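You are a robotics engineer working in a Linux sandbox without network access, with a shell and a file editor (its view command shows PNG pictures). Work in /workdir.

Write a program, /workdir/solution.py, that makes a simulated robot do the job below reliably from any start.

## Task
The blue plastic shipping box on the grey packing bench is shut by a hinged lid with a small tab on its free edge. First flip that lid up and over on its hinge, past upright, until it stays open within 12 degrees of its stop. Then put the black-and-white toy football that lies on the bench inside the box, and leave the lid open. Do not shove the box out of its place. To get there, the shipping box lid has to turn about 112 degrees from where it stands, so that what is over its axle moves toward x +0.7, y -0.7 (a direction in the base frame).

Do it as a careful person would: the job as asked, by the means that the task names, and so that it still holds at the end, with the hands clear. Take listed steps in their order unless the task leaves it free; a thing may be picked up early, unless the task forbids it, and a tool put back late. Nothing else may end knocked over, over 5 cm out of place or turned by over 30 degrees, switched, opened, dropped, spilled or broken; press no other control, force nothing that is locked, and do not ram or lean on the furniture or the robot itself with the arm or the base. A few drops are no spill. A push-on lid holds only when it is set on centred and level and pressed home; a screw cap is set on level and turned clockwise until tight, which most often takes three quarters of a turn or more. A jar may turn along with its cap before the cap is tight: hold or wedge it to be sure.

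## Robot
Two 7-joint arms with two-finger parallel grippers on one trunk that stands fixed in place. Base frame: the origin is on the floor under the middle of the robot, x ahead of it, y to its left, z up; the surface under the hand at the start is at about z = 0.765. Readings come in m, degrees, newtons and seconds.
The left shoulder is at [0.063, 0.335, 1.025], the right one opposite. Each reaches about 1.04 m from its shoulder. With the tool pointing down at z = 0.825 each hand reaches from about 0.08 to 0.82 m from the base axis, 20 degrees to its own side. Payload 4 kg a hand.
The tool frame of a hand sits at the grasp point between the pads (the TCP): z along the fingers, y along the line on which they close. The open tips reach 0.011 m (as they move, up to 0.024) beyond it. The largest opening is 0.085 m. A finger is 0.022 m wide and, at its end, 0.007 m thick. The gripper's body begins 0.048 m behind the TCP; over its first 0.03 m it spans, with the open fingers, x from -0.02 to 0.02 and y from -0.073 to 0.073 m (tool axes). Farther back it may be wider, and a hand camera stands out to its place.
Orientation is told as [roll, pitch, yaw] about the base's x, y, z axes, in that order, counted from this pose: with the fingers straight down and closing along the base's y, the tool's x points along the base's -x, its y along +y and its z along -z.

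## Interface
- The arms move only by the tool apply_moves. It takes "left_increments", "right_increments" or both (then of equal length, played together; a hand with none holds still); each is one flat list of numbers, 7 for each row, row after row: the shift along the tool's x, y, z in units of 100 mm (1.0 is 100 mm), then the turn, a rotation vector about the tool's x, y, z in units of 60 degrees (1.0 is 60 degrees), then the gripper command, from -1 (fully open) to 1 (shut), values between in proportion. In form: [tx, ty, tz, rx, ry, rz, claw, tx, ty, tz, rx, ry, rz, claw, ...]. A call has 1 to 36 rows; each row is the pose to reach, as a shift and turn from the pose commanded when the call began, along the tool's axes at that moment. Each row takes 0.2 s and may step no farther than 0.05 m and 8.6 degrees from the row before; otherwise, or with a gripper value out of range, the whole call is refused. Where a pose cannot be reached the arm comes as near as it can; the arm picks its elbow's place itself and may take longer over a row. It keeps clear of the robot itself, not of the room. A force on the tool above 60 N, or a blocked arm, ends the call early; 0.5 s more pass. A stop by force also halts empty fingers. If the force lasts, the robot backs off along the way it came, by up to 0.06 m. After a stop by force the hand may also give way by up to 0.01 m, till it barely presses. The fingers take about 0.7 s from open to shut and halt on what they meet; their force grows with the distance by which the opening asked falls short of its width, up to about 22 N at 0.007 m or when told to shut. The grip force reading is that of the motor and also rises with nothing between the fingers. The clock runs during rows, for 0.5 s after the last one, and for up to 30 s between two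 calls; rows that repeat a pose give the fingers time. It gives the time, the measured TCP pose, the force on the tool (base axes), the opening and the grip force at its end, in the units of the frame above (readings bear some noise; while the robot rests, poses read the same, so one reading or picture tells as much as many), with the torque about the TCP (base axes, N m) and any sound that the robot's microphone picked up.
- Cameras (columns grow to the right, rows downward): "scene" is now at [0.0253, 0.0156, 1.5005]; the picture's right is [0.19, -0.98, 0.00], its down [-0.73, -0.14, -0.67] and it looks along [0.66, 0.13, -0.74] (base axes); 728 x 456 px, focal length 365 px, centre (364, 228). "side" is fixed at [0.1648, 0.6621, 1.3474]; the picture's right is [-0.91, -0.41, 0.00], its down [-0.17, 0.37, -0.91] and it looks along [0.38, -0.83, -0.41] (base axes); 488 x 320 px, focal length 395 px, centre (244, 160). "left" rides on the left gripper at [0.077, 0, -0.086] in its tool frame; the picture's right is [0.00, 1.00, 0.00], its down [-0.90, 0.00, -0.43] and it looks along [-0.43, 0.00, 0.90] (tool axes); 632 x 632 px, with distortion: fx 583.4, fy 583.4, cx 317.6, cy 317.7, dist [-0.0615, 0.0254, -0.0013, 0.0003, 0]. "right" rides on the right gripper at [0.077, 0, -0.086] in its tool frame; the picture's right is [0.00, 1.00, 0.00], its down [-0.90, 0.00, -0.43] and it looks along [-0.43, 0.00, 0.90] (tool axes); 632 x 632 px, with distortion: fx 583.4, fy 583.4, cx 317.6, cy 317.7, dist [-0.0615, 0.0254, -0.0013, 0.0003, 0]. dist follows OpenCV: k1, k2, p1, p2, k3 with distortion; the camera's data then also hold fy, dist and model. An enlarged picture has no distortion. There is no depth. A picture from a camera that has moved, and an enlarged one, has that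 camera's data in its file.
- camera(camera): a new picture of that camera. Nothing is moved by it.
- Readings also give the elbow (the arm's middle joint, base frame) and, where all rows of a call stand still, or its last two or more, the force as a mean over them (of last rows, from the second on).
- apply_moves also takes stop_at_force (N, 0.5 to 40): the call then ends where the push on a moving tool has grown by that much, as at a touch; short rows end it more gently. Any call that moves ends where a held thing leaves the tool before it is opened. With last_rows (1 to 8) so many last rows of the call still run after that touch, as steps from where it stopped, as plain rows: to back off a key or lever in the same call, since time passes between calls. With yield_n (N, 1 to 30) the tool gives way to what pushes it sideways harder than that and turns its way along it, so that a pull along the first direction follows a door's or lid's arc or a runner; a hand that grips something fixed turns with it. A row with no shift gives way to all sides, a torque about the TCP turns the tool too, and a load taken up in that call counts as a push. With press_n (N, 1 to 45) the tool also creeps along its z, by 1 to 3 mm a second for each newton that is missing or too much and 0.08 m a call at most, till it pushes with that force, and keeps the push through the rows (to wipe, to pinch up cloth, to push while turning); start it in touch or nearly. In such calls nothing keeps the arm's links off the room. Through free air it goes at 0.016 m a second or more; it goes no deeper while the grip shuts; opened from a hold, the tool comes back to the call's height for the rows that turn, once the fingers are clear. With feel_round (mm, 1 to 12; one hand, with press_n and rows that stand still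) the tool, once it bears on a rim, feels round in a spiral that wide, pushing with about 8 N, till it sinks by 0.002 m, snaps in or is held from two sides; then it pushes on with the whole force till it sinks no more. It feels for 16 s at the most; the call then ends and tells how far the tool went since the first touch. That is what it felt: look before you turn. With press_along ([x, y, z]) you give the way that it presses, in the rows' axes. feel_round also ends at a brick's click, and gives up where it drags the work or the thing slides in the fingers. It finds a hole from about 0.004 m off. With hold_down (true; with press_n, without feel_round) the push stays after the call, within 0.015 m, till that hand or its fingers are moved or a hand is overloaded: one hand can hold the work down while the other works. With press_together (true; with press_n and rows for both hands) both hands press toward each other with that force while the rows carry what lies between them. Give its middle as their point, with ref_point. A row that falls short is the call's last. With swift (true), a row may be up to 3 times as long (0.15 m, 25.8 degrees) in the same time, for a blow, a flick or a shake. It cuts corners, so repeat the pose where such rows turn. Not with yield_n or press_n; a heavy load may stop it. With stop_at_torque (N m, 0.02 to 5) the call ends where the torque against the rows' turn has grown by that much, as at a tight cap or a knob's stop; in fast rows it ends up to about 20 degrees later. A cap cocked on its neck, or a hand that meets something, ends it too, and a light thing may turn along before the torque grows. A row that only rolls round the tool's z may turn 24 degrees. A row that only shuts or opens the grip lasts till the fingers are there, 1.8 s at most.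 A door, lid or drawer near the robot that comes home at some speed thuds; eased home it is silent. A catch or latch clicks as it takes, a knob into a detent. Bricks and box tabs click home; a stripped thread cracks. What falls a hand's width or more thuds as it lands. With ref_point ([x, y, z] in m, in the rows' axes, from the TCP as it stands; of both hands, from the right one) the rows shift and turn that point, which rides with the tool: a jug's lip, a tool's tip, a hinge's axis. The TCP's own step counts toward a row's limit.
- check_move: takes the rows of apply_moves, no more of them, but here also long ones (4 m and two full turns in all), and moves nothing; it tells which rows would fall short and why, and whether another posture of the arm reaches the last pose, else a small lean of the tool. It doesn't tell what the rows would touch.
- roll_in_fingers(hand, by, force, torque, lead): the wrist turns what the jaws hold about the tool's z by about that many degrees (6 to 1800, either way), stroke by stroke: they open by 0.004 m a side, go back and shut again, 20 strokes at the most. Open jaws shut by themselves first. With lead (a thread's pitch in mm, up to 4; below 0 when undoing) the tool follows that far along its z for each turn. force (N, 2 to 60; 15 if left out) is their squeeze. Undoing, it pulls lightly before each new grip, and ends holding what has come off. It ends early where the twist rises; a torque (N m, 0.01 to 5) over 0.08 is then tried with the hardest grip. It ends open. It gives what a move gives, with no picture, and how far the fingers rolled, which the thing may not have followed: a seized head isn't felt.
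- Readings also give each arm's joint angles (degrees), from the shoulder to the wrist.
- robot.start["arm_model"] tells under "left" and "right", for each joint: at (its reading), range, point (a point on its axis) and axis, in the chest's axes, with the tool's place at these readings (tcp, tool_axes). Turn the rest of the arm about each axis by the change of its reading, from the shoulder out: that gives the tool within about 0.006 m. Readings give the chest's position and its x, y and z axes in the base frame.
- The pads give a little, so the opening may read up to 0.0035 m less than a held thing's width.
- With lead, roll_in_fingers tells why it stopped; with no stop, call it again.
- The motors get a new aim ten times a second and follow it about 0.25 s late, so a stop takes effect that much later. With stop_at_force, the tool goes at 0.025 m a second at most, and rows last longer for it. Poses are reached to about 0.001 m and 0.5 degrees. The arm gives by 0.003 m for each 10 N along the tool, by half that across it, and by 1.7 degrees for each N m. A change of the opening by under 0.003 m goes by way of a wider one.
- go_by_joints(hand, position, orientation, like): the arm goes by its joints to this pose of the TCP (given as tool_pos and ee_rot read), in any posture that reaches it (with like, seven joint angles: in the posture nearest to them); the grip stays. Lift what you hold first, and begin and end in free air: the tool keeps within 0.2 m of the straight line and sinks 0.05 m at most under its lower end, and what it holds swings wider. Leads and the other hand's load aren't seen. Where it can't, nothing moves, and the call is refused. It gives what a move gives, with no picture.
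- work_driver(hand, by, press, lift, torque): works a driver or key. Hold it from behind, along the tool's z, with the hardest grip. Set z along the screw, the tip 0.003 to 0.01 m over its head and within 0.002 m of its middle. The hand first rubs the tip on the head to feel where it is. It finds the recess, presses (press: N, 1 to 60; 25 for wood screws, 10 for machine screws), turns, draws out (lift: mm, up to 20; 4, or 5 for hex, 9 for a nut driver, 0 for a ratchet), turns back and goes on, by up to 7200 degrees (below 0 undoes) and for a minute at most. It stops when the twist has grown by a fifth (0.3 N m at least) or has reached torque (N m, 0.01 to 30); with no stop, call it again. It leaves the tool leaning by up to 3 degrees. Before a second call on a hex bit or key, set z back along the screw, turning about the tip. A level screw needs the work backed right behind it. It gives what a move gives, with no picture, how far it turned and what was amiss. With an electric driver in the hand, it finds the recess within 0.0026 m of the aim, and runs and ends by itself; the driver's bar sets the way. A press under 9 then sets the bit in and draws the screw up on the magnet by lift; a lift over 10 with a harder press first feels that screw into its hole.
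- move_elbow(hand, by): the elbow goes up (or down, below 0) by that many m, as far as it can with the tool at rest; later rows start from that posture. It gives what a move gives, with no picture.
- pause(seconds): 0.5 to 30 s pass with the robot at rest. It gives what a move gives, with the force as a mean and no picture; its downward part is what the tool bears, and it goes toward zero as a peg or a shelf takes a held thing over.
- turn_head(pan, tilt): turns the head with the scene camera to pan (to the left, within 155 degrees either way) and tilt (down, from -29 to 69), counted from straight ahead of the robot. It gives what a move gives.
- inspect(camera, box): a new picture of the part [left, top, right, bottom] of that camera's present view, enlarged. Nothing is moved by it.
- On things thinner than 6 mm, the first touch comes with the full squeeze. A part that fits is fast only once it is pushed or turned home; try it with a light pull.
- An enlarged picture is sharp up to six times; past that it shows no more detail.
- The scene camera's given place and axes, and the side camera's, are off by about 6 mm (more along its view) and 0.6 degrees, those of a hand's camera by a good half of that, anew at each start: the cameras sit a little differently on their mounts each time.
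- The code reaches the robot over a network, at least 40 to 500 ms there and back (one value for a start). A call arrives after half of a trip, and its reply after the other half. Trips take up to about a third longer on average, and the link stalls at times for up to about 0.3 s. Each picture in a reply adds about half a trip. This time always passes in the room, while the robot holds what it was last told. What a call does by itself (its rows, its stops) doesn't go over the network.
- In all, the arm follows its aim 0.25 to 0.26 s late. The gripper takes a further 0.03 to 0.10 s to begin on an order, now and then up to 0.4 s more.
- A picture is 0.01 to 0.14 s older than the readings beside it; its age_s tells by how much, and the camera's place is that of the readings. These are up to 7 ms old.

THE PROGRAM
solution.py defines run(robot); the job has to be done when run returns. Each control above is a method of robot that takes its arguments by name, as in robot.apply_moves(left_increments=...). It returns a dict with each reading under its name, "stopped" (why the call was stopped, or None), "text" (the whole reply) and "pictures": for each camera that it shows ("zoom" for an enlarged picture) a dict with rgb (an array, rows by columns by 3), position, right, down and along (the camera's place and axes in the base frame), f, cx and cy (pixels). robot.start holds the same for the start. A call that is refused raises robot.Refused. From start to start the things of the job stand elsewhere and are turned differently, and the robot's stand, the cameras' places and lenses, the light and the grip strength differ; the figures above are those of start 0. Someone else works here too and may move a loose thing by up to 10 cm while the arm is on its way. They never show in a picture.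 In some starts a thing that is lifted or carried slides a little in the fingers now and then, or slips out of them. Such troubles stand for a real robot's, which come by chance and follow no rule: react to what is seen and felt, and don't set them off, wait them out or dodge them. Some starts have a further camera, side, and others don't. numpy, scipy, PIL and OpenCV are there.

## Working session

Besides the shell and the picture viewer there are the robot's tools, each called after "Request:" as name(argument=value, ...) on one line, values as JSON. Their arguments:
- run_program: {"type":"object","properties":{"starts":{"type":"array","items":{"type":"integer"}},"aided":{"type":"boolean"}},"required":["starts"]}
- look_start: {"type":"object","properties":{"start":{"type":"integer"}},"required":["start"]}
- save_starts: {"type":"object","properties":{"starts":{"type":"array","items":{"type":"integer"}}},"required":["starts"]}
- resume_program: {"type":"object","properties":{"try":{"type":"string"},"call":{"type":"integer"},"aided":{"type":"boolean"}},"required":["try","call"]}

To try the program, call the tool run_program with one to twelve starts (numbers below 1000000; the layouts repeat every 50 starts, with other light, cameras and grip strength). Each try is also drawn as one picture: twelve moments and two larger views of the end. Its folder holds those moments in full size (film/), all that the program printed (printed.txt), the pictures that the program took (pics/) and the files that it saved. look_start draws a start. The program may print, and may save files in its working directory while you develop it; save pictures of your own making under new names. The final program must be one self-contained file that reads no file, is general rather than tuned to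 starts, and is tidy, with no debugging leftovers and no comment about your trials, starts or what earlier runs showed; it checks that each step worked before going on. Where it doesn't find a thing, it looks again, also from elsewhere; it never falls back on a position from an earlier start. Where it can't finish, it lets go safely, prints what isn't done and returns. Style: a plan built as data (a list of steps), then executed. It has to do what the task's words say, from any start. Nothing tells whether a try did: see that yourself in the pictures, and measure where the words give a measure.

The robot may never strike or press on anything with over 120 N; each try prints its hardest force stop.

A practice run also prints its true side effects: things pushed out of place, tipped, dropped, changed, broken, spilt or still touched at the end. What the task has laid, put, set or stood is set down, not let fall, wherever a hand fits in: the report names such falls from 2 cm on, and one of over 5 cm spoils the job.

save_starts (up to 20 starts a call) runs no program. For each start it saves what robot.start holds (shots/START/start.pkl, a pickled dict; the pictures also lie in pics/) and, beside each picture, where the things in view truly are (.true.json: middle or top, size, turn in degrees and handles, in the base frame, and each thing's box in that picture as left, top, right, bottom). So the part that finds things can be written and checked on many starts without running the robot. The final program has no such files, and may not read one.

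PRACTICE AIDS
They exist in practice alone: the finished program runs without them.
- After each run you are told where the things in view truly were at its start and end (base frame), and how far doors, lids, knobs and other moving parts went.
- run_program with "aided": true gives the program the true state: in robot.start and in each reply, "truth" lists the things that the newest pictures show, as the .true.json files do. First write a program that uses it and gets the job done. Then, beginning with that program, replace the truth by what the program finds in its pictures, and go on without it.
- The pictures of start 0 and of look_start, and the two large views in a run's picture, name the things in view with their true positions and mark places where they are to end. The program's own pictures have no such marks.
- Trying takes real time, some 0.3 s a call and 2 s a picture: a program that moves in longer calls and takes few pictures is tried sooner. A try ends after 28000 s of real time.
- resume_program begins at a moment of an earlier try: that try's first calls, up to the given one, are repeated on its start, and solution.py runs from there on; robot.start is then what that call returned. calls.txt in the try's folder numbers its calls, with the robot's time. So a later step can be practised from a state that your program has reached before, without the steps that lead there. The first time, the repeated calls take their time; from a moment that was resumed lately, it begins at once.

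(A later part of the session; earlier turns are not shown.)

Request:
run_program(starts=[6,11,9,2,4,1,22,12], aided=true)

```text
start 6: the program ran to its end; ended at 57 s after 27 calls; force stops 0; side effects: ship box lid is still touched; picture: runs/018_start6/film.png
truly, at the start (base frame, m): shipping box lid middle [0.521, 0.154, 0.853], turned to -0.0 degrees (shut 0.0, open 112.0); toy football middle [0.791, -0.072, 0.792], turned 79.0 degrees; shipping box middle [0.521, 0.157, 0.807], turned 4.0 degrees
truly, at the end (base frame, m): shipping box lid middle [0.514, 0.23, 0.935], turned to 88.6 degrees (shut 0.0, open 112.0); toy football middle [0.791, -0.072, 0.792], turned 79.0 degrees; shipping box middle [0.52, 0.152, 0.808], turned 4.0 degrees
truly, parts that move: shipping box lid turns from 0 (shut) to 112 (open) degrees: -0 at the start, -0 to 88.6 on the way, 88.6 at the end
TabHold(tilt=-10, last_tilt=-10, skew=0, end=84.0)
0 lid -0.0 pad@lid [168.0, -3.0] box [0 1 0] open 0.0598
12 lid 27.4 pad@lid [166.9, -3.3] box [0 3 0] open 0.0598
24 lid 56.3 pad@lid [165.3, -4.7] box [1 1 0] open 0.0598
36 lid 88.6 pad@lid [165.0, -6.1] box [2 6 1] open 0.0598

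start 11: the program ran to its end; ended at 63 s after 27 calls; force stops 0; side effects: ship box lid is still touched; picture: runs/018_start11/film.png
truly, at the start (base frame, m): shipping box lid middle [0.405, -0.094, 0.853], turned to -0.0 degrees (shut 0.0, open 112.0); toy football middle [0.683, -0.284, 0.792], turned 3.0 degrees; shipping box middle [0.408, -0.094, 0.807], turned -92.0 degrees
truly, at the end (base frame, m): shipping box lid middle [0.481, -0.096, 0.934], turned to 83.2 degrees (shut 0.0, open 112.0); toy football middle [0.683, -0.284, 0.792], turned 3.0 degrees; shipping box middle [0.41, -0.093, 0.807], turned -92.0 degrees; start button middle [0.79, -0.238, 0.829], slid to -0.0 (shut 0.0, open 0.005); stop button middle [0.79, -0.3, 0.829], slid to -0.0 (shut 0.0, open 0.005)
truly, parts that move: shipping box lid turns from 0 (shut) to 112 (open) degrees: -0 at the start, -0 to 83.3 on the way, 83.2 at the end; start button slides from 0 (shut) to 5 (open) mm: -0 at the start, -0 to -0 on the way, -0 at the end; stop button slides from 0 (shut) to 5 (open) mm: -0 at the start, -0 to -0 on the way, -0 at the end
TabHold(tilt=30, last_tilt=30, skew=0, end=84.0)
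0 lid 0.0 pad@lid [168.5, -1.6] box [1 0 0] open 0.0599
12 lid 26.0 pad@lid [167.7, -2.1] box [1 0 0] open 0.0599
24 lid 54.8 pad@lid [165.7, -1.7] box [0 0 1] open 0.0599
36 lid 83.3 pad@lid [164.4, -0.8] box [ 1 -2  0] open 0.0599

start 9: the program ran to its end; ended at 66 s after 27 calls; force stops 0; side effects: ship box lid is still touched; picture: runs/018_start9/film.png
truly, at the start (base frame, m): shipping box lid middle [0.693, 0.233, 0.853], turned to -0.0 degrees (shut 0.0, open 112.0); toy football middle [0.588, 0.024, 0.792], turned -153.0 degrees; shipping box middle [0.695, 0.231, 0.807], turned -136.0 degrees
truly, at the end (base frame, m): shipping box lid middle [0.743, 0.18, 0.933], turned to 81.8 degrees (shut 0.0, open 112.0); toy football middle [0.588, 0.024, 0.792], turned -153.0 degrees; shipping box middle [0.695, 0.229, 0.807], turned -136.0 degrees; grey order bin middle [0.95, 0.2, 0.812], turned 0.0 degrees
truly, parts that move: shipping box lid turns from 0 (shut) to 112 (open) degrees: -0 at the start, -0 to 81.8 on the way, 81.8 at the end
TabHold(tilt=30, last_tilt=30, skew=0, end=84.0)
0 lid -0.0 pad@lid [170.0, 3.3] box [ 2 -2  0] open 0.0598
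12 lid 25.3 pad@lid [170.0, 3.8] box [2 0 0] open 0.0598
24 lid 53.3 pad@lid [170.1, 5.5] box [ 0 -2  0] open 0.0598
36 lid 81.8 pad@lid [173.1, 5.4] box [ 0 -3  0] open 0.0598

start 2: the program ran to its end; ended at 54 s after 27 calls; force stops 0; side effects: ship box lid is still touched; picture: runs/018_start2/film.png
truly, at the start (base frame, m): shipping box lid middle [0.635, 0.087, 0.853], turned to -0.0 degrees (shut 0.0, open 112.0); toy football middle [0.453, -0.32, 0.792], turned 153.0 degrees; shipping box middle [0.635, 0.09, 0.807], turned -4.0 degrees
truly, at the end (base frame, m): shipping box lid middle [0.639, 0.164, 0.934], turned to 85.5 degrees (shut 0.0, open 112.0); toy football middle [0.453, -0.32, 0.792], turned 153.0 degrees; shipping box middle [0.634, 0.091, 0.808], turned -4.0 degrees; biscuit box middle [0.72, 0.398, 0.82], turned -84.0 degrees; grey order bin middle [1.0, 0.25, 0.812], turned 0.0 degrees
truly, parts that move: shipping box lid turns from 0 (shut) to 112 (open) degrees: -0 at the start, -0 to 85.5 on the way, 85.5 at the end; start button slides from 0 (shut) to 5 (open) mm: -0 at the start, -0 to -0 on the way, -0 at the end; stop button slides from 0 (shut) to 5 (open) mm: -0 at the start, -0 to -0 on the way, -0 at the end; main switch turns from 0 (shut) to 90 (open) degrees: 90 at the start, 90 to 90 on the way, 90 at the end
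TabHold(tilt=-10, last_tilt=-10, skew=0, end=84.0)
0 lid 0.0 pad@lid [169.0, -0.2] box [2 1 0] open 0.0601
12 lid 27.0 pad@lid [169.2, -1.2] box [2 1 0] open 0.0601
24 lid 56.3 pad@lid [168.9, -2.6] box [1 1 0] open 0.0601
36 lid 85.5 pad@lid [168.0, -4.4] box [2 0 1] open 0.0601

start 4: the program ran to its end; ended at 67 s after 29 calls; force stops 0; side effects: ship box lid is still touched; picture: runs/018_start4/film.png
truly, at the start (base frame, m): shipping box lid middle [0.812, -0.024, 0.853], turned to -0.0 degrees (shut 0.0, open 112.0); toy football middle [0.46, -0.18, 0.792], turned 152.0 degrees; shipping box middle [0.809, -0.024, 0.807], turned 86.0 degrees
truly, at the end (base frame, m): shipping box lid middle [0.737, -0.019, 0.933], turned to 82.2 degrees (shut 0.0, open 112.0); toy football middle [0.46, -0.18, 0.792], turned 152.0 degrees; shipping box middle [0.806, -0.024, 0.807], turned 86.0 degrees; start button middle [0.89, -0.238, 0.829], slid to -0.0 (shut 0.0, open 0.005); stop button middle [0.89, -0.3, 0.829], slid to -0.0 (shut 0.0, open 0.005); main switch middle [0.97, -0.246, 0.832], turned to 90.0 degrees (shut 0.0, open 90.0); jog button middle [0.89, -0.362, 0.829], slid to -0.0 (shut 0.0, open 0.005); lane selector middle [0.97, -0.34, 0.832], turned to -60.0 degrees (shut -60.0, open 60.0)
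truly, parts that move: shipping box lid turns from 0 (shut) to 112 (open) degrees: -0 at the start, -0 to 82.2 on the way, 82.2 at the end; start button slides from 0 (shut) to 5 (open) mm: -0 at the start, -0 to -0 on the way, -0 at the end; stop button slides from 0 (shut) to 5 (open) mm: -0 at the start, -0 to -0 on the way, -0 at the end; main switch turns from 0 (shut) to 90 (open) degrees: 90 at the start, 90 to 90 on the way, 90 at the end; jog button slides from 0 (shut) to 5 (open) mm: -0 at the start, -0 to -0 on the way, -0 at the end; lane selector turns from -60 (shut) to 60 (open) degrees: -60 at the start, -60 to -60 on the way, -60 at the end; reset button slides from 0 (shut) to 5 (open) mm: -0 at the start, -0 to -0 on the way, -0 at the end; direction selector turns from -45 (shut) to 45 (open) degrees: 45 at the start, 45 to 45 on the way, 45 at the end
TabHold(tilt=-45, last_tilt=-45, skew=0, end=84.0)
0 lid -0.0 pad@lid [168.7, 2.6] box [-1  1  0] open 0.06
12 lid 26.1 pad@lid [169.0, 3.5] box [0 3 0] open 0.06
24 lid 54.3 pad@lid [170.6, 3.4] box [0 0 0] open 0.06
36 lid 82.2 pad@lid [170.8, 3.2] box [ 0 -1  0] open 0.06

start 1: the program ran to its end; ended at 76 s after 39 calls; force stops 0; side effects: ship box lid is still touched; picture: runs/018_start1/film.png
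truly, at the start (base frame, m): shipping box lid middle [0.47, 0.187, 0.853], turned to -0.0 degrees (shut 0.0, open 112.0); toy football middle [0.541, -0.059, 0.792], turned 28.0 degrees; shipping box middle [0.468, 0.189, 0.807], turned 44.0 degrees
truly, at the end (base frame, m): shipping box lid middle [0.443, 0.187, 0.934], turned to 85.7 degrees (shut 0.0, open 112.0); toy football middle [0.541, -0.059, 0.792], turned 28.0 degrees; shipping box middle [0.495, 0.135, 0.808], turned 45.0 degrees
truly, parts that move: shipping box lid turns from 0 (shut) to 112 (open) degrees: -0 at the start, -0 to 85.8 on the way, 85.7 at the end; start button slides from 0 (shut) to 5 (open) mm: -0 at the start, -0 to -0 on the way, -0 at the end; stop button slides from 0 (shut) to 5 (open) mm: -0 at the start, -0 to -0 on the way, -0 at the end; main switch turns from 0 (shut) to 90 (open) degrees: 90 at the start, 90 to 90 on the way, 90 at the end
Could not take hold of the tab: the box has been moved.
TabHold(tilt=-25, last_tilt=-10, skew=0, end=84.0)
0 lid 0.0 pad@lid [168.3, 0.3] box [-1  1  0] open 0.0602
12 lid 26.5 pad@lid [169.6, 0.7] box [-3  0  0] open 0.0602
24 lid 55.7 pad@lid [169.4, -1.6] box [-1  0  0] open 0.0602
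36 lid 85.7 pad@lid [169.0, -4.0] box [-1  1  1] open 0.0602

start 22: the program ran to its end; ended at 66 s after 27 calls; force stops 0; side effects: ship box lid is still touched; picture: runs/018_start22/film.png
truly, at the start (base frame, m): shipping box lid middle [0.456, 0.041, 0.853], turned to -0.0 degrees (shut 0.0, open 112.0); toy football middle [0.522, -0.287, 0.792], turned -94.0 degrees; shipping box middle [0.458, 0.039, 0.807], turned -137.0 degrees
truly, at the end (base frame, m): shipping box lid middle [0.512, -0.015, 0.934], turned to 84.7 degrees (shut 0.0, open 112.0); toy football middle [0.522, -0.287, 0.792], turned -94.0 degrees; shipping box middle [0.461, 0.038, 0.807], turned -136.0 degrees
truly, parts that move: shipping box lid turns from 0 (shut) to 112 (open) degrees: -0 at the start, -0 to 84.7 on the way, 84.7 at the end
TabHold(tilt=-10, last_tilt=-10, skew=0, end=84.0)
0 lid -0.0 pad@lid [170.2, 1.0] box [ 0 -1  0] open 0.0602
12 lid 26.1 pad@lid [171.0, -0.3] box [ 2 -4  0] open 0.0602
24 lid 55.1 pad@lid [170.7, -2.4] box [ 2 -5  0] open 0.0602
36 lid 84.6 pad@lid [169.3, -3.6] box [ 2 -4  0] open 0.0602

start 12: the program ran to its end; ended at 56 s after 27 calls; force stops 0; side effects: ship box lid is still touched; picture: runs/018_start12/film.png
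truly, at the start (base frame, m): shipping box lid middle [0.66, 0.137, 0.853], turned to -0.0 degrees (shut 0.0, open 112.0); toy football middle [0.459, 0.269, 0.792], turned 141.0 degrees; shipping box middle [0.659, 0.14, 0.807], turned 30.0 degrees
truly, at the end (base frame, m): shipping box lid middle [0.624, 0.206, 0.933], turned to 82.7 degrees (shut 0.0, open 112.0); toy football middle [0.459, 0.269, 0.792], turned 141.0 degrees; shipping box middle [0.659, 0.145, 0.807], turned 31.0 degrees; grey order bin middle [1.0, 0.25, 0.812], turned 0.0 degrees
truly, parts that move: shipping box lid turns from 0 (shut) to 112 (open) degrees: -0 at the start, -0 to 82.7 on the way, 82.7 at the end; start button slides from 0 (shut) to 5 (open) mm: -0 at the start, -0 to -0 on the way, -0 at the end; main switch turns from 0 (shut) to 90 (open) degrees: 90 at the start, 90 to 90 on the way, 90 at the end
TabHold(tilt=-25, last_tilt=-25, skew=0, end=84.0)
0 lid -0.0 pad@lid [170.2, 2.7] box [-3 -1  0] open 0.06
12 lid 25.7 pad@lid [171.3, 2.5] box [-2 -2  0] open 0.06
24 lid 54.5 pad@lid [172.0, 1.7] box [-3 -3  0] open 0.06
36 lid 82.7 pad@lid [172.4, 0.2] box [-3 -5  0] open 0.06
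```

```bash
cd /workdir && cat dev/build.sh && dev/build.sh && wc -l solution.py dev/part1.py dev/part2.py && cat dev/part1.py
```

```text
#!/bin/bash
cd /workdir
cat dev/part1.py dev/part2.py > dev/sol.py
if [ "$1" = final ]; then cp dev/sol.py solution.py; else cat dev/sol.py dev/dbg.py > solution.py; fi
python3 -c "import ast;ast.parse(open('solution.py').read())" && wc -l dev/sol.py
1027 dev/sol.py
  1086 solution.py
   403 dev/part1.py
   624 dev/part2.py
  2113 total
"""Open the hinged lid of the blue shipping box, then put the toy football inside."""
from collections import Counter
from contextlib import suppress
from dataclasses import dataclass, replace
from functools import cached_property, partial
from itertools import chain, islice, product
from typing import Callable

import cv2
import numpy as np
from scipy.ndimage import map_coordinates
from scipy.spatial.transform import Rotation

# Lengths are in metres and angles in degrees.
UP = np.array([0.0, 0.0, 1.0])
BENCH_Z = 0.765
BENCH_AREA = ((0.20, 1.05), (-0.70, 0.70))  # searched for the box and the ball
BENCH_MIDDLE = ((0.38, 0.90), (-0.50, 0.60))  # shows the bench's colour
BALL_RADIUS = 0.0275

# The box's axes: along its hinge, toward its tab, up; the origin is under its middle.
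# The lid's axes: along the hinge, from the hinge to the tab, out of its top.
BOX_HALF = (0.100, 0.075)
BOX_HEIGHT = 0.085
WALL = 0.004
HINGE = np.array([0.0, -0.079, 0.087])
LID_EDGE, TAB_END, TAB_HALF = 0.154, 0.172, 0.030
LID_UNDER, LID_TOP = -0.001, 0.003
LID_PLATE = ((-BOX_HALF[0], 0.006, LID_UNDER), (BOX_HALF[0], LID_EDGE, LID_TOP))
LID_TAB = ((-TAB_HALF, LID_EDGE, LID_UNDER), (TAB_HALF, TAB_END, LID_TOP))
KNUCKLES = [((x - 0.015, -0.003, -0.003), (x + 0.015, 0.003, 0.003)) for x in (-0.06, 0.06)]
LID_STOP = 112.0
BOX_OVER_BENCH = np.array([0.52, 0.22])  # log(blue / red) and log(blue / green)

BOX_MATCH, BALL_MATCH, CLOSE_BALL_MATCH = 0.5, 0.72, 0.6  # least scores that count as found

FULL_OPENING = 0.085
PAD_HALF, PAD_THICK, PAD_LENGTH, RUBBER = 0.011, 0.007, 0.0375, 0.0013
FINGERS_DOWN = np.diag([-1.0, 1.0, -1.0])
CAMERA_PLACE, CAMERA_AXIS = np.array([0.077, 0.0, -0.086]), np.array([-0.43, 0.0, 0.903])
UPPER_ARM, FOREARM, WRIST_TO_TCP, LINK_RADIUS = 0.4208, 0.3143, 0.3095, 0.044

CLUTTER_TOP = 0.885  # the other things on the bench stay below this height
TAB_OPENING = 2 * TAB_HALF - 0.002  # a light pinch, so that the tab can pivot between the pads
BALL_OPENING, RELEASE_OPENING = 0.075, 0.067  # round the ball, without touching it
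LID_STANDS, LID_RAISED, LID_OPEN, LID_FLIPPED = 70.0, 84.0, 105.0, 111.0
TOUCH_FORCE = 5.0
TRIES = 6  # of one step


# ---------------------------------------------------------------- geometry

def unit(v):
    return v / np.linalg.norm(v, axis=-1, keepdims=True)


def turn(axis, degrees):
    return Rotation.from_rotvec(np.asarray(axis, float) * degrees, degrees=True).as_matrix()


def corners(low, high):
    return np.array(list(product(*zip(low, high))))


def grid_over(area, step, z):
    return np.array(list(product(*(np.arange(low, high, step) for low, high in area), [z])))


def wrap(degrees):
    return (degrees + 180) % 360 - 180


def heading(v):
    return np.degrees(np.arctan2(v[1], v[0]))


def level(degrees):
    """The horizontal unit vector with this heading."""
    return turn(UP, degrees)[:, 0]


def tip_reach(opening):
    """How far the fingertips reach beyond the TCP; they swing on links as they close."""
    return np.sqrt(0.0572 ** 2 - (opening / 2 - 0.0053) ** 2) - 0.0325


@dataclass(frozen=True, eq=False)
class Pose:
    p: np.ndarray
    R: np.ndarray

    def world(self, points):
        return np.asarray(points) @ self.R.T + self.p

    def local(self, points):
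        return (np.asarray(points) - self.p) @ self.R

    def moved(self, shift):
        return Pose(self.p + shift, self.R)

    def back(self, distance):
        return self.moved(-distance * self.R[:, 2])


@dataclass(frozen=True)
class Box:
    x: float
    y: float
    yaw: float
    lid: float

    @property
    def frame(self):
        return Pose(np.array([self.x, self.y, BENCH_Z]), turn(UP, self.yaw))

    @property
    def lid_frame(self):
        frame = self.frame
        return Pose(frame.world(HINGE), frame.R @ turn((1, 0, 0), self.lid))

    def nudged(self, step):
        """Changed by a step in x, y, yaw and lid angle, of which a unit moves an edge by about 1 mm."""
        return Box(*(np.array([self.x, self.y, self.yaw, self.lid]) + step * np.array([0.001, 0.001, 0.5, 0.4])))

    def convex_parts(self):
        (a, b), c = BOX_HALF, 0.004
        body = np.vstack([corners((-a, c - b, 0), (a, b - c, BOX_HEIGHT)),
                          corners((c - a, -b, 0), (a - c, b, BOX_HEIGHT))])
        lid = self.lid_frame
        return [self.frame.world(body)] + [lid.world(corners(*part))
                                           for part in (LID_PLATE, LID_TAB, *KNUCKLES)]

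    @cached_property
    def surface(self):
        """Points all over the walls, the lid and the tab."""
        (a, b), span = BOX_HALF, np.linspace(-1, 1, 17)
        ring = [(a * s, b * side) for s in span for side in (1, -1)] + [(a * side, b * s) for s in span for side in (1, -1)]
        walls = [(x, y, z) for x, y in ring for z in (0.03, 0.06, BOX_HEIGHT)]
        plate = list(product(a * span, np.linspace(0, LID_EDGE, 11), [0]))
        tab = list(product(TAB_HALF * span[::4], [TAB_END], [0]))
        return np.vstack([self.frame.world(walls), self.lid_frame.world(plate + tab)])

    def distance(self, point):
        return np.hypot(point[0] - self.x, point[1] - self.y)

    def holds(self, ball):
        return all(np.abs(self.frame.local(ball)[:2]) < BOX_HALF)


# ---------------------------------------------------------------- pictures

class View:
    """An undistorted picture with its camera and, for a hand camera, the fingers masked out."""

    def __init__(self, picture, tool=None, opening=None):
        self.K = np.array([[picture["f"], 0, picture["cx"] - 0.5],
                           [0, picture.get("fy", picture["f"]), picture["cy"] - 0.5], [0, 0, 1]])
        rgb = np.ascontiguousarray(picture["rgb"])
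        if picture.get("dist") is not None:
            rgb = cv2.undistort(rgb, self.K, np.asarray(picture["dist"], float))
        self.rgb = rgb.astype(np.float32)
        self.grey = self.rgb.mean(axis=2)
        axes = np.column_stack([picture[name] for name in ("right", "down", "along")])
        self.camera = Pose(np.array(picture["position"], float), axes)
        self.tool, self.opening = tool, opening
        red, green, blue = np.log(cv2.GaussianBlur(self.rgb, (0, 0), 0.8) + 4).transpose(2, 0, 1)
        self.chroma = np.dstack([blue - red, blue - green])
        self.clear = np.ones(self.grey.shape, np.uint8)
        self.blue = None

    def project(self, points):
        q = self.camera.local(points) @ self.K.T
        return q[..., :2] / np.maximum(q[..., 2:], 0.01)

    def on_plane(self, pixel, z):
        ray = self.camera.R @ np.linalg.solve(self.K, [*pixel, 1.0])
        return self.camera.p + ray * (z - self.camera.p[2]) / min(ray[2], -1e-3)

    def pixels_per_metre(self, point):
        return self.K[0, 0] / max(self.camera.local(point)[2], 0.05)

    def sample(self, image, points, outside=0.0):
        uv = self.project(points)
        return map_coordinates(image, [uv[..., 1], uv[..., 0]], order=1, cval=outside)

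    def silhouette(self, parts):
        mask = np.zeros(self.grey.shape, np.uint8)
        for part in parts:
            hull = cv2.convexHull(np.round(self.project(part) * 16).astype(np.int32))
            cv2.fillConvexPoly(mask, hull, 1, cv2.LINE_8, 4)
        return mask

    def mark_blue(self, box=None):
        """Mark what is bluer than the bench. Close up, the box itself has to tell its colour."""
        bench = grid_over(BENCH_MIDDLE, 0.02, BENCH_Z)
        samples = np.column_stack([self.sample(channel, bench, np.nan) for channel in self.chroma.transpose(2, 0, 1)])
        samples = samples[np.isfinite(samples[:, 0])]
        colour = BOX_OVER_BENCH + (np.median(samples, axis=0) if len(samples) else 0)
        inside = self.chroma[self.silhouette(box.convex_parts()) * self.clear > 0] if box else ()
        if len(inside) > 100:
            deepest = np.median(inside[inside[:, 0] >= np.median(inside[:, 0])], axis=0)
            colour = np.clip(colour, deepest - (0.13, 0.09), deepest)
        self.blue = np.clip((self.chroma - colour + (0.33, 0.26)) / (0.14, 0.10), 0, 1).prod(axis=2)
        return self

    def correct(self, mount_error, hand):
        """Apply the hand camera's mounting error and mask what these blocks of the hand hide."""
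        self.camera = self.camera.moved(self.tool.R @ mount_error)
        self.clear = 1 - self.silhouette([self.tool.world(corners(low - 0.001, high + 0.001) * (1, side, 1))
                                          for (low, high), side in product(hand, (1, -1))])
        return self


def measure_mount_error(view):
    """The hand camera's offset (tool axes) that lays the dark pads' outlines onto the picture."""
    tip = tip_reach(view.opening)
    near, far = tip - 0.006, tip - PAD_LENGTH + 0.010
    along = np.linspace(0, 1, 14)[:, None]
    points, outward = [], []
    for side in (1, -1):
        face, backing = side * view.opening / 2, side * (view.opening / 2 + RUBBER)
        for a, b, out in (((-0.006, face, tip), (0.006, face, tip), (0, 0, 0.0008)),
                          ((-PAD_HALF, face, near), (-PAD_HALF, face, far), (-0.001, 0, 0)),
                          ((PAD_HALF, backing, near), (PAD_HALF, backing, far), (0, side * 0.0006, 0))):
            points.append(a + along * np.subtract(b, a))
            outward.append(np.tile(out, (len(along), 1)))
    points, outward = np.vstack(points), np.vstack(outward)
    shade = np.log(cv2.GaussianBlur(view.grey, (0, 0), 1.0) + 8)
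    best, contrast = np.zeros(3), 0.0
    for step, count in ((0.0007, 17), (0.0002, 4)):
        offsets = best + step * np.array(list(product(range(-count, count + 1), repeat=3)))
        seen = points - offsets[:, None]
        rises = (view.sample(shade, view.tool.world(seen + outward), np.nan)
                 - view.sample(shade, view.tool.world(seen - outward), np.nan))
        scores = np.nan_to_num(np.tanh(rises / 0.8)).mean(axis=1)
        best, contrast = offsets[scores.argmax()], scores.max()
    return best, contrast


def outline_offsets(view, box, reach):
    """Points on the box's outline: how far outside each the blue ends (pixels), how it moves
    outward with x, y, yaw and lid angle, and how sharp such an edge is."""
    parts = box.convex_parts()
    shape = view.silhouette(parts)
    blends, normals, weights, first = [], [], [], 0
    vertices = np.vstack(parts)
    for part in parts:
        pixels = view.project(part)
        hull = cv2.convexHull(pixels.astype(np.float32), returnPoints=False).ravel()
        for i, j in zip(hull, np.roll(hull, -1)):
            count = int(np.linalg.norm(part[j] - part[i]) / 0.003)
            along = pixels[j] - pixels[i]
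            normal = np.array([along[1], -along[0]]) / (np.linalg.norm(along) + 1e-9)
            for t in (np.arange(count) + 0.5) / max(count, 1):
                blends.append((first + i, first + j, t))
                normals.append(normal)
                weights.append(0.15 if min(part[i, 2], part[j, 2]) < BENCH_Z + 0.01 else 1.0)
        first += len(part)
    i, j, t = np.transpose(blends)
    i, j, normals = i.astype(int), j.astype(int), np.array(normals)

    def outline(of):
        v = np.vstack(of.convex_parts())
        return view.project(v[i] + t[:, None] * (v[j] - v[i]))

    def profile(image, pixels, steps):
        uv = pixels[:, None] + normals[:, None] * steps[:, None]
        return map_coordinates(image, [uv[..., 1], uv[..., 0]], order=1, output=float)

    pixels, scale = outline(box), view.pixels_per_metre(vertices.mean(axis=0))
    half = max(3, round(reach * scale))
    steps = np.arange(-half, half + 1.0)
    usable = (profile(shape, pixels, np.array([2.0]))[:, 0] < 0.5) & (profile(view.clear, pixels, steps).min(axis=1) > 0.9)
    offsets = (profile(view.blue, pixels, steps) - profile(shape, pixels, steps)).sum(axis=1) + 0.5
    slopes = np.column_stack([((outline(box.nudged(step)) - pixels) * normals).sum(axis=1)
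                              for step in np.eye(4)])
    return offsets[usable] / scale, slopes[usable] / scale, np.array(weights)[usable] * (scale / 2000) ** 2


def fit_box(views, box, lid_free=False, reaches=(0.02, 0.02, 0.012, 0.012, 0.007, 0.007, 0.004, 0.004, 0.004)):
    """The box near a guess whose outline best follows the edge of the blue in the views."""
    free = 4 if lid_free else 3
    for reach in reaches:
        offsets, slopes, weights = map(np.concatenate, zip(*(outline_offsets(v, box, reach) for v in views)))
        if len(offsets) < 10:
            break
        slopes, step = slopes[:, :free], np.zeros(free)
        for _ in range(4):
            w = weights / weights.mean() / (1 + ((offsets - slopes @ step) / (0.3 * reach)) ** 2)
            step = np.linalg.solve((slopes.T * w) @ slopes + 1e-6 * np.eye(free), (slopes.T * w) @ offsets)
        box = box.nudged(np.append(step, 0)[:4])
    return box


def agreement(view, box, slack):
    """The share of the box's visible outline at which the blue ends within the slack."""
    offsets, _, weights = outline_offsets(view, box, 2.5 * slack)
    return np.average(np.abs(offsets) < slack, weights=weights) if len(offsets) >= 10 else 0.0


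def overlap(view, box, patch):
    """Intersection over union of the box's visible silhouette and a patch of the picture."""
    shape = view.silhouette(box.convex_parts()) & view.clear
    return np.count_nonzero(shape & patch) / max(np.count_nonzero(shape | patch), 1)


def mismatch(view, box):
    """The share of the picture that is blue well outside the box's silhouette, or not blue well inside."""
    shape, band = view.silhouette(box.convex_parts()), np.ones((41, 41))
    wrong = np.where(view.blue > 0.5, 1 - cv2.dilate(shape, band), cv2.erode(shape, band))
    return wrong[view.clear > 0].mean()


def on_bench(point):
    return all(low < value < high for value, (low, high) in zip(point, BENCH_AREA))


def middle_of(view, mask):
    """The point at half the box's height that lies behind the middle of a mask."""
    m = cv2.moments(mask, binaryImage=True)
    return view.on_plane(np.array([m["m10"], m["m01"]]) / max(m["m00"], 1), BENCH_Z + BOX_HEIGHT / 2)


def laid_on(view, patch, yaw, lid):
    """The box with this yaw and lid angle whose visible silhouette is centred on the patch."""
    target = place = middle_of(view, patch)
    for _ in range(2):
        shape = view.silhouette(Box(*place[:2], yaw, lid).convex_parts()) & view.clear
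        place = place + np.clip(target - middle_of(view, shape), -0.1, 0.1)
    return Box(*place[:2], yaw, lid)


def blue_patches(view):
    """The blue patches that lie on the bench and are large enough to be the box."""
    blue = cv2.morphologyEx((view.blue > 0.5).astype(np.uint8) & view.clear, cv2.MORPH_OPEN, np.ones((3, 3)))
    hinge_gap = round(0.007 * view.K[0, 0] / (view.camera.p[2] - BENCH_Z))
    _, labels, stats, _ = cv2.connectedComponentsWithStats(cv2.dilate(blue, np.ones((hinge_gap, hinge_gap))))
    for label in np.flatnonzero(stats[1:, cv2.CC_STAT_AREA] > 500) + 1:
        patch = blue & (labels == label)
        middle = middle_of(view, patch)
        if on_bench(middle) and patch.sum() / view.pixels_per_metre(middle) ** 2 > 0.012:
            yield patch


def search_box(view, lids, expected=None):
    """The box that best explains a blue patch, with its lid near one of these angles, or None."""
    sectors = [expected.yaw + np.arange(-40, 41, 20)] if expected else np.arange(0, 360, 20).reshape(2, -1)
    best, best_score = None, BOX_MATCH
    for patch in blue_patches(view.mark_blue(expected)):
        guesses = [max((laid_on(view, patch, yaw, lid) for yaw in yaws), key=lambda box: overlap(view, box, patch))
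                   for yaws, lid in product(sectors, lids)]
        for guess in guesses + ([expected] if expected else []):
            box = fit_box([view], guess, lid_free=guess.lid > 0)
            score = agreement(view, box, 0.005) * overlap(view, box, patch)
            if score > best_score and (guess.lid == 0 or 30 < box.lid < LID_STOP + 8):
                best, best_score = box, score
    return best and fit_box([view], best, lid_free=best.lid > 0)


def football_templates(count=1200):
    """Surface normals on the near side of the ball, and its pattern there in many orientations."""
    k = np.arange(160) + 0.5
    polar, around = np.radians(60) * np.sqrt(k / len(k)), k * np.pi * (3 - np.sqrt(5))
    normals = np.column_stack([np.sin(polar) * np.cos(around), np.sin(polar) * np.sin(around), np.cos(polar)])
    g = (1 + np.sqrt(5)) / 2
    symmetry = lambda v: unit(np.array([np.roll(np.multiply(v, (1, s, t)), r)
                                        for s in (1, -1) for t in (1, -1) for r in range(3)]))
    pentagons = symmetry((0, 1, g))
    hexagons = np.vstack([symmetry((0, g, 1 / g)), unit(corners((-1, -1, -1), (1, 1, 1)))])
    turned = np.einsum("rij,nj->rni", Rotation.random(count, random_state=0).as_matrix(), normals)
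    whiteness = (turned @ hexagons.T).max(axis=2) * 1.0265 - (turned @ pentagons.T).max(axis=2)
    patterns = np.tanh(whiteness / 0.04)
    return normals, unit(patterns - patterns.mean(axis=1, keepdims=True)).astype(np.float32)


BALL_NORMALS, BALL_PATTERNS = football_templates()


def ball_match(view, grey, centres):
    """How well a football at each of these centres explains the picture (1 is perfect)."""
    toward = unit(view.camera.p - centres)
    across = unit(np.cross(view.camera.R[:, 1], toward))
    axes = np.stack([across, np.cross(toward, across), toward], axis=1)
    values = view.sample(grey, centres[:, None] + BALL_RADIUS * BALL_NORMALS @ axes, outside=np.nan)
    seen = np.isfinite(values)
    mean = np.nansum(values, axis=1) / np.maximum(seen.sum(axis=1), 1)
    values = np.where(seen, values - mean[:, None], 0)
    bold = (seen.mean(axis=1) > 0.7) & (values.std(axis=1) > 0.2 * mean + 4)
    scores = np.zeros(len(centres))
    scores[bold] = (unit(values[bold]) @ BALL_PATTERNS.T).max(axis=1)
    return scores


def find_ball(view, area, z, least=BALL_MATCH):
    """The centre of the football at height z within an (x, y) area, or None."""
    grid = grid_over(area, 0.005, z)
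    blur = 0.0018 * view.pixels_per_metre(grid.mean(axis=0))
    grey = cv2.GaussianBlur(view.grey, (0, 0), max(0.4, blur - 0.4))
    scores = np.concatenate([ball_match(view, grey, part) for part in np.array_split(grid, 20)])
    steps = 0.001 * np.arange(-4, 5)
    fine = (grid[np.argsort(-scores)[:12], None] + np.array(list(product(steps, steps, [0])))).reshape(-1, 3)
    scores = ball_match(view, grey, fine)
    return fine[scores.argmax()] if scores.max() > least else None
```

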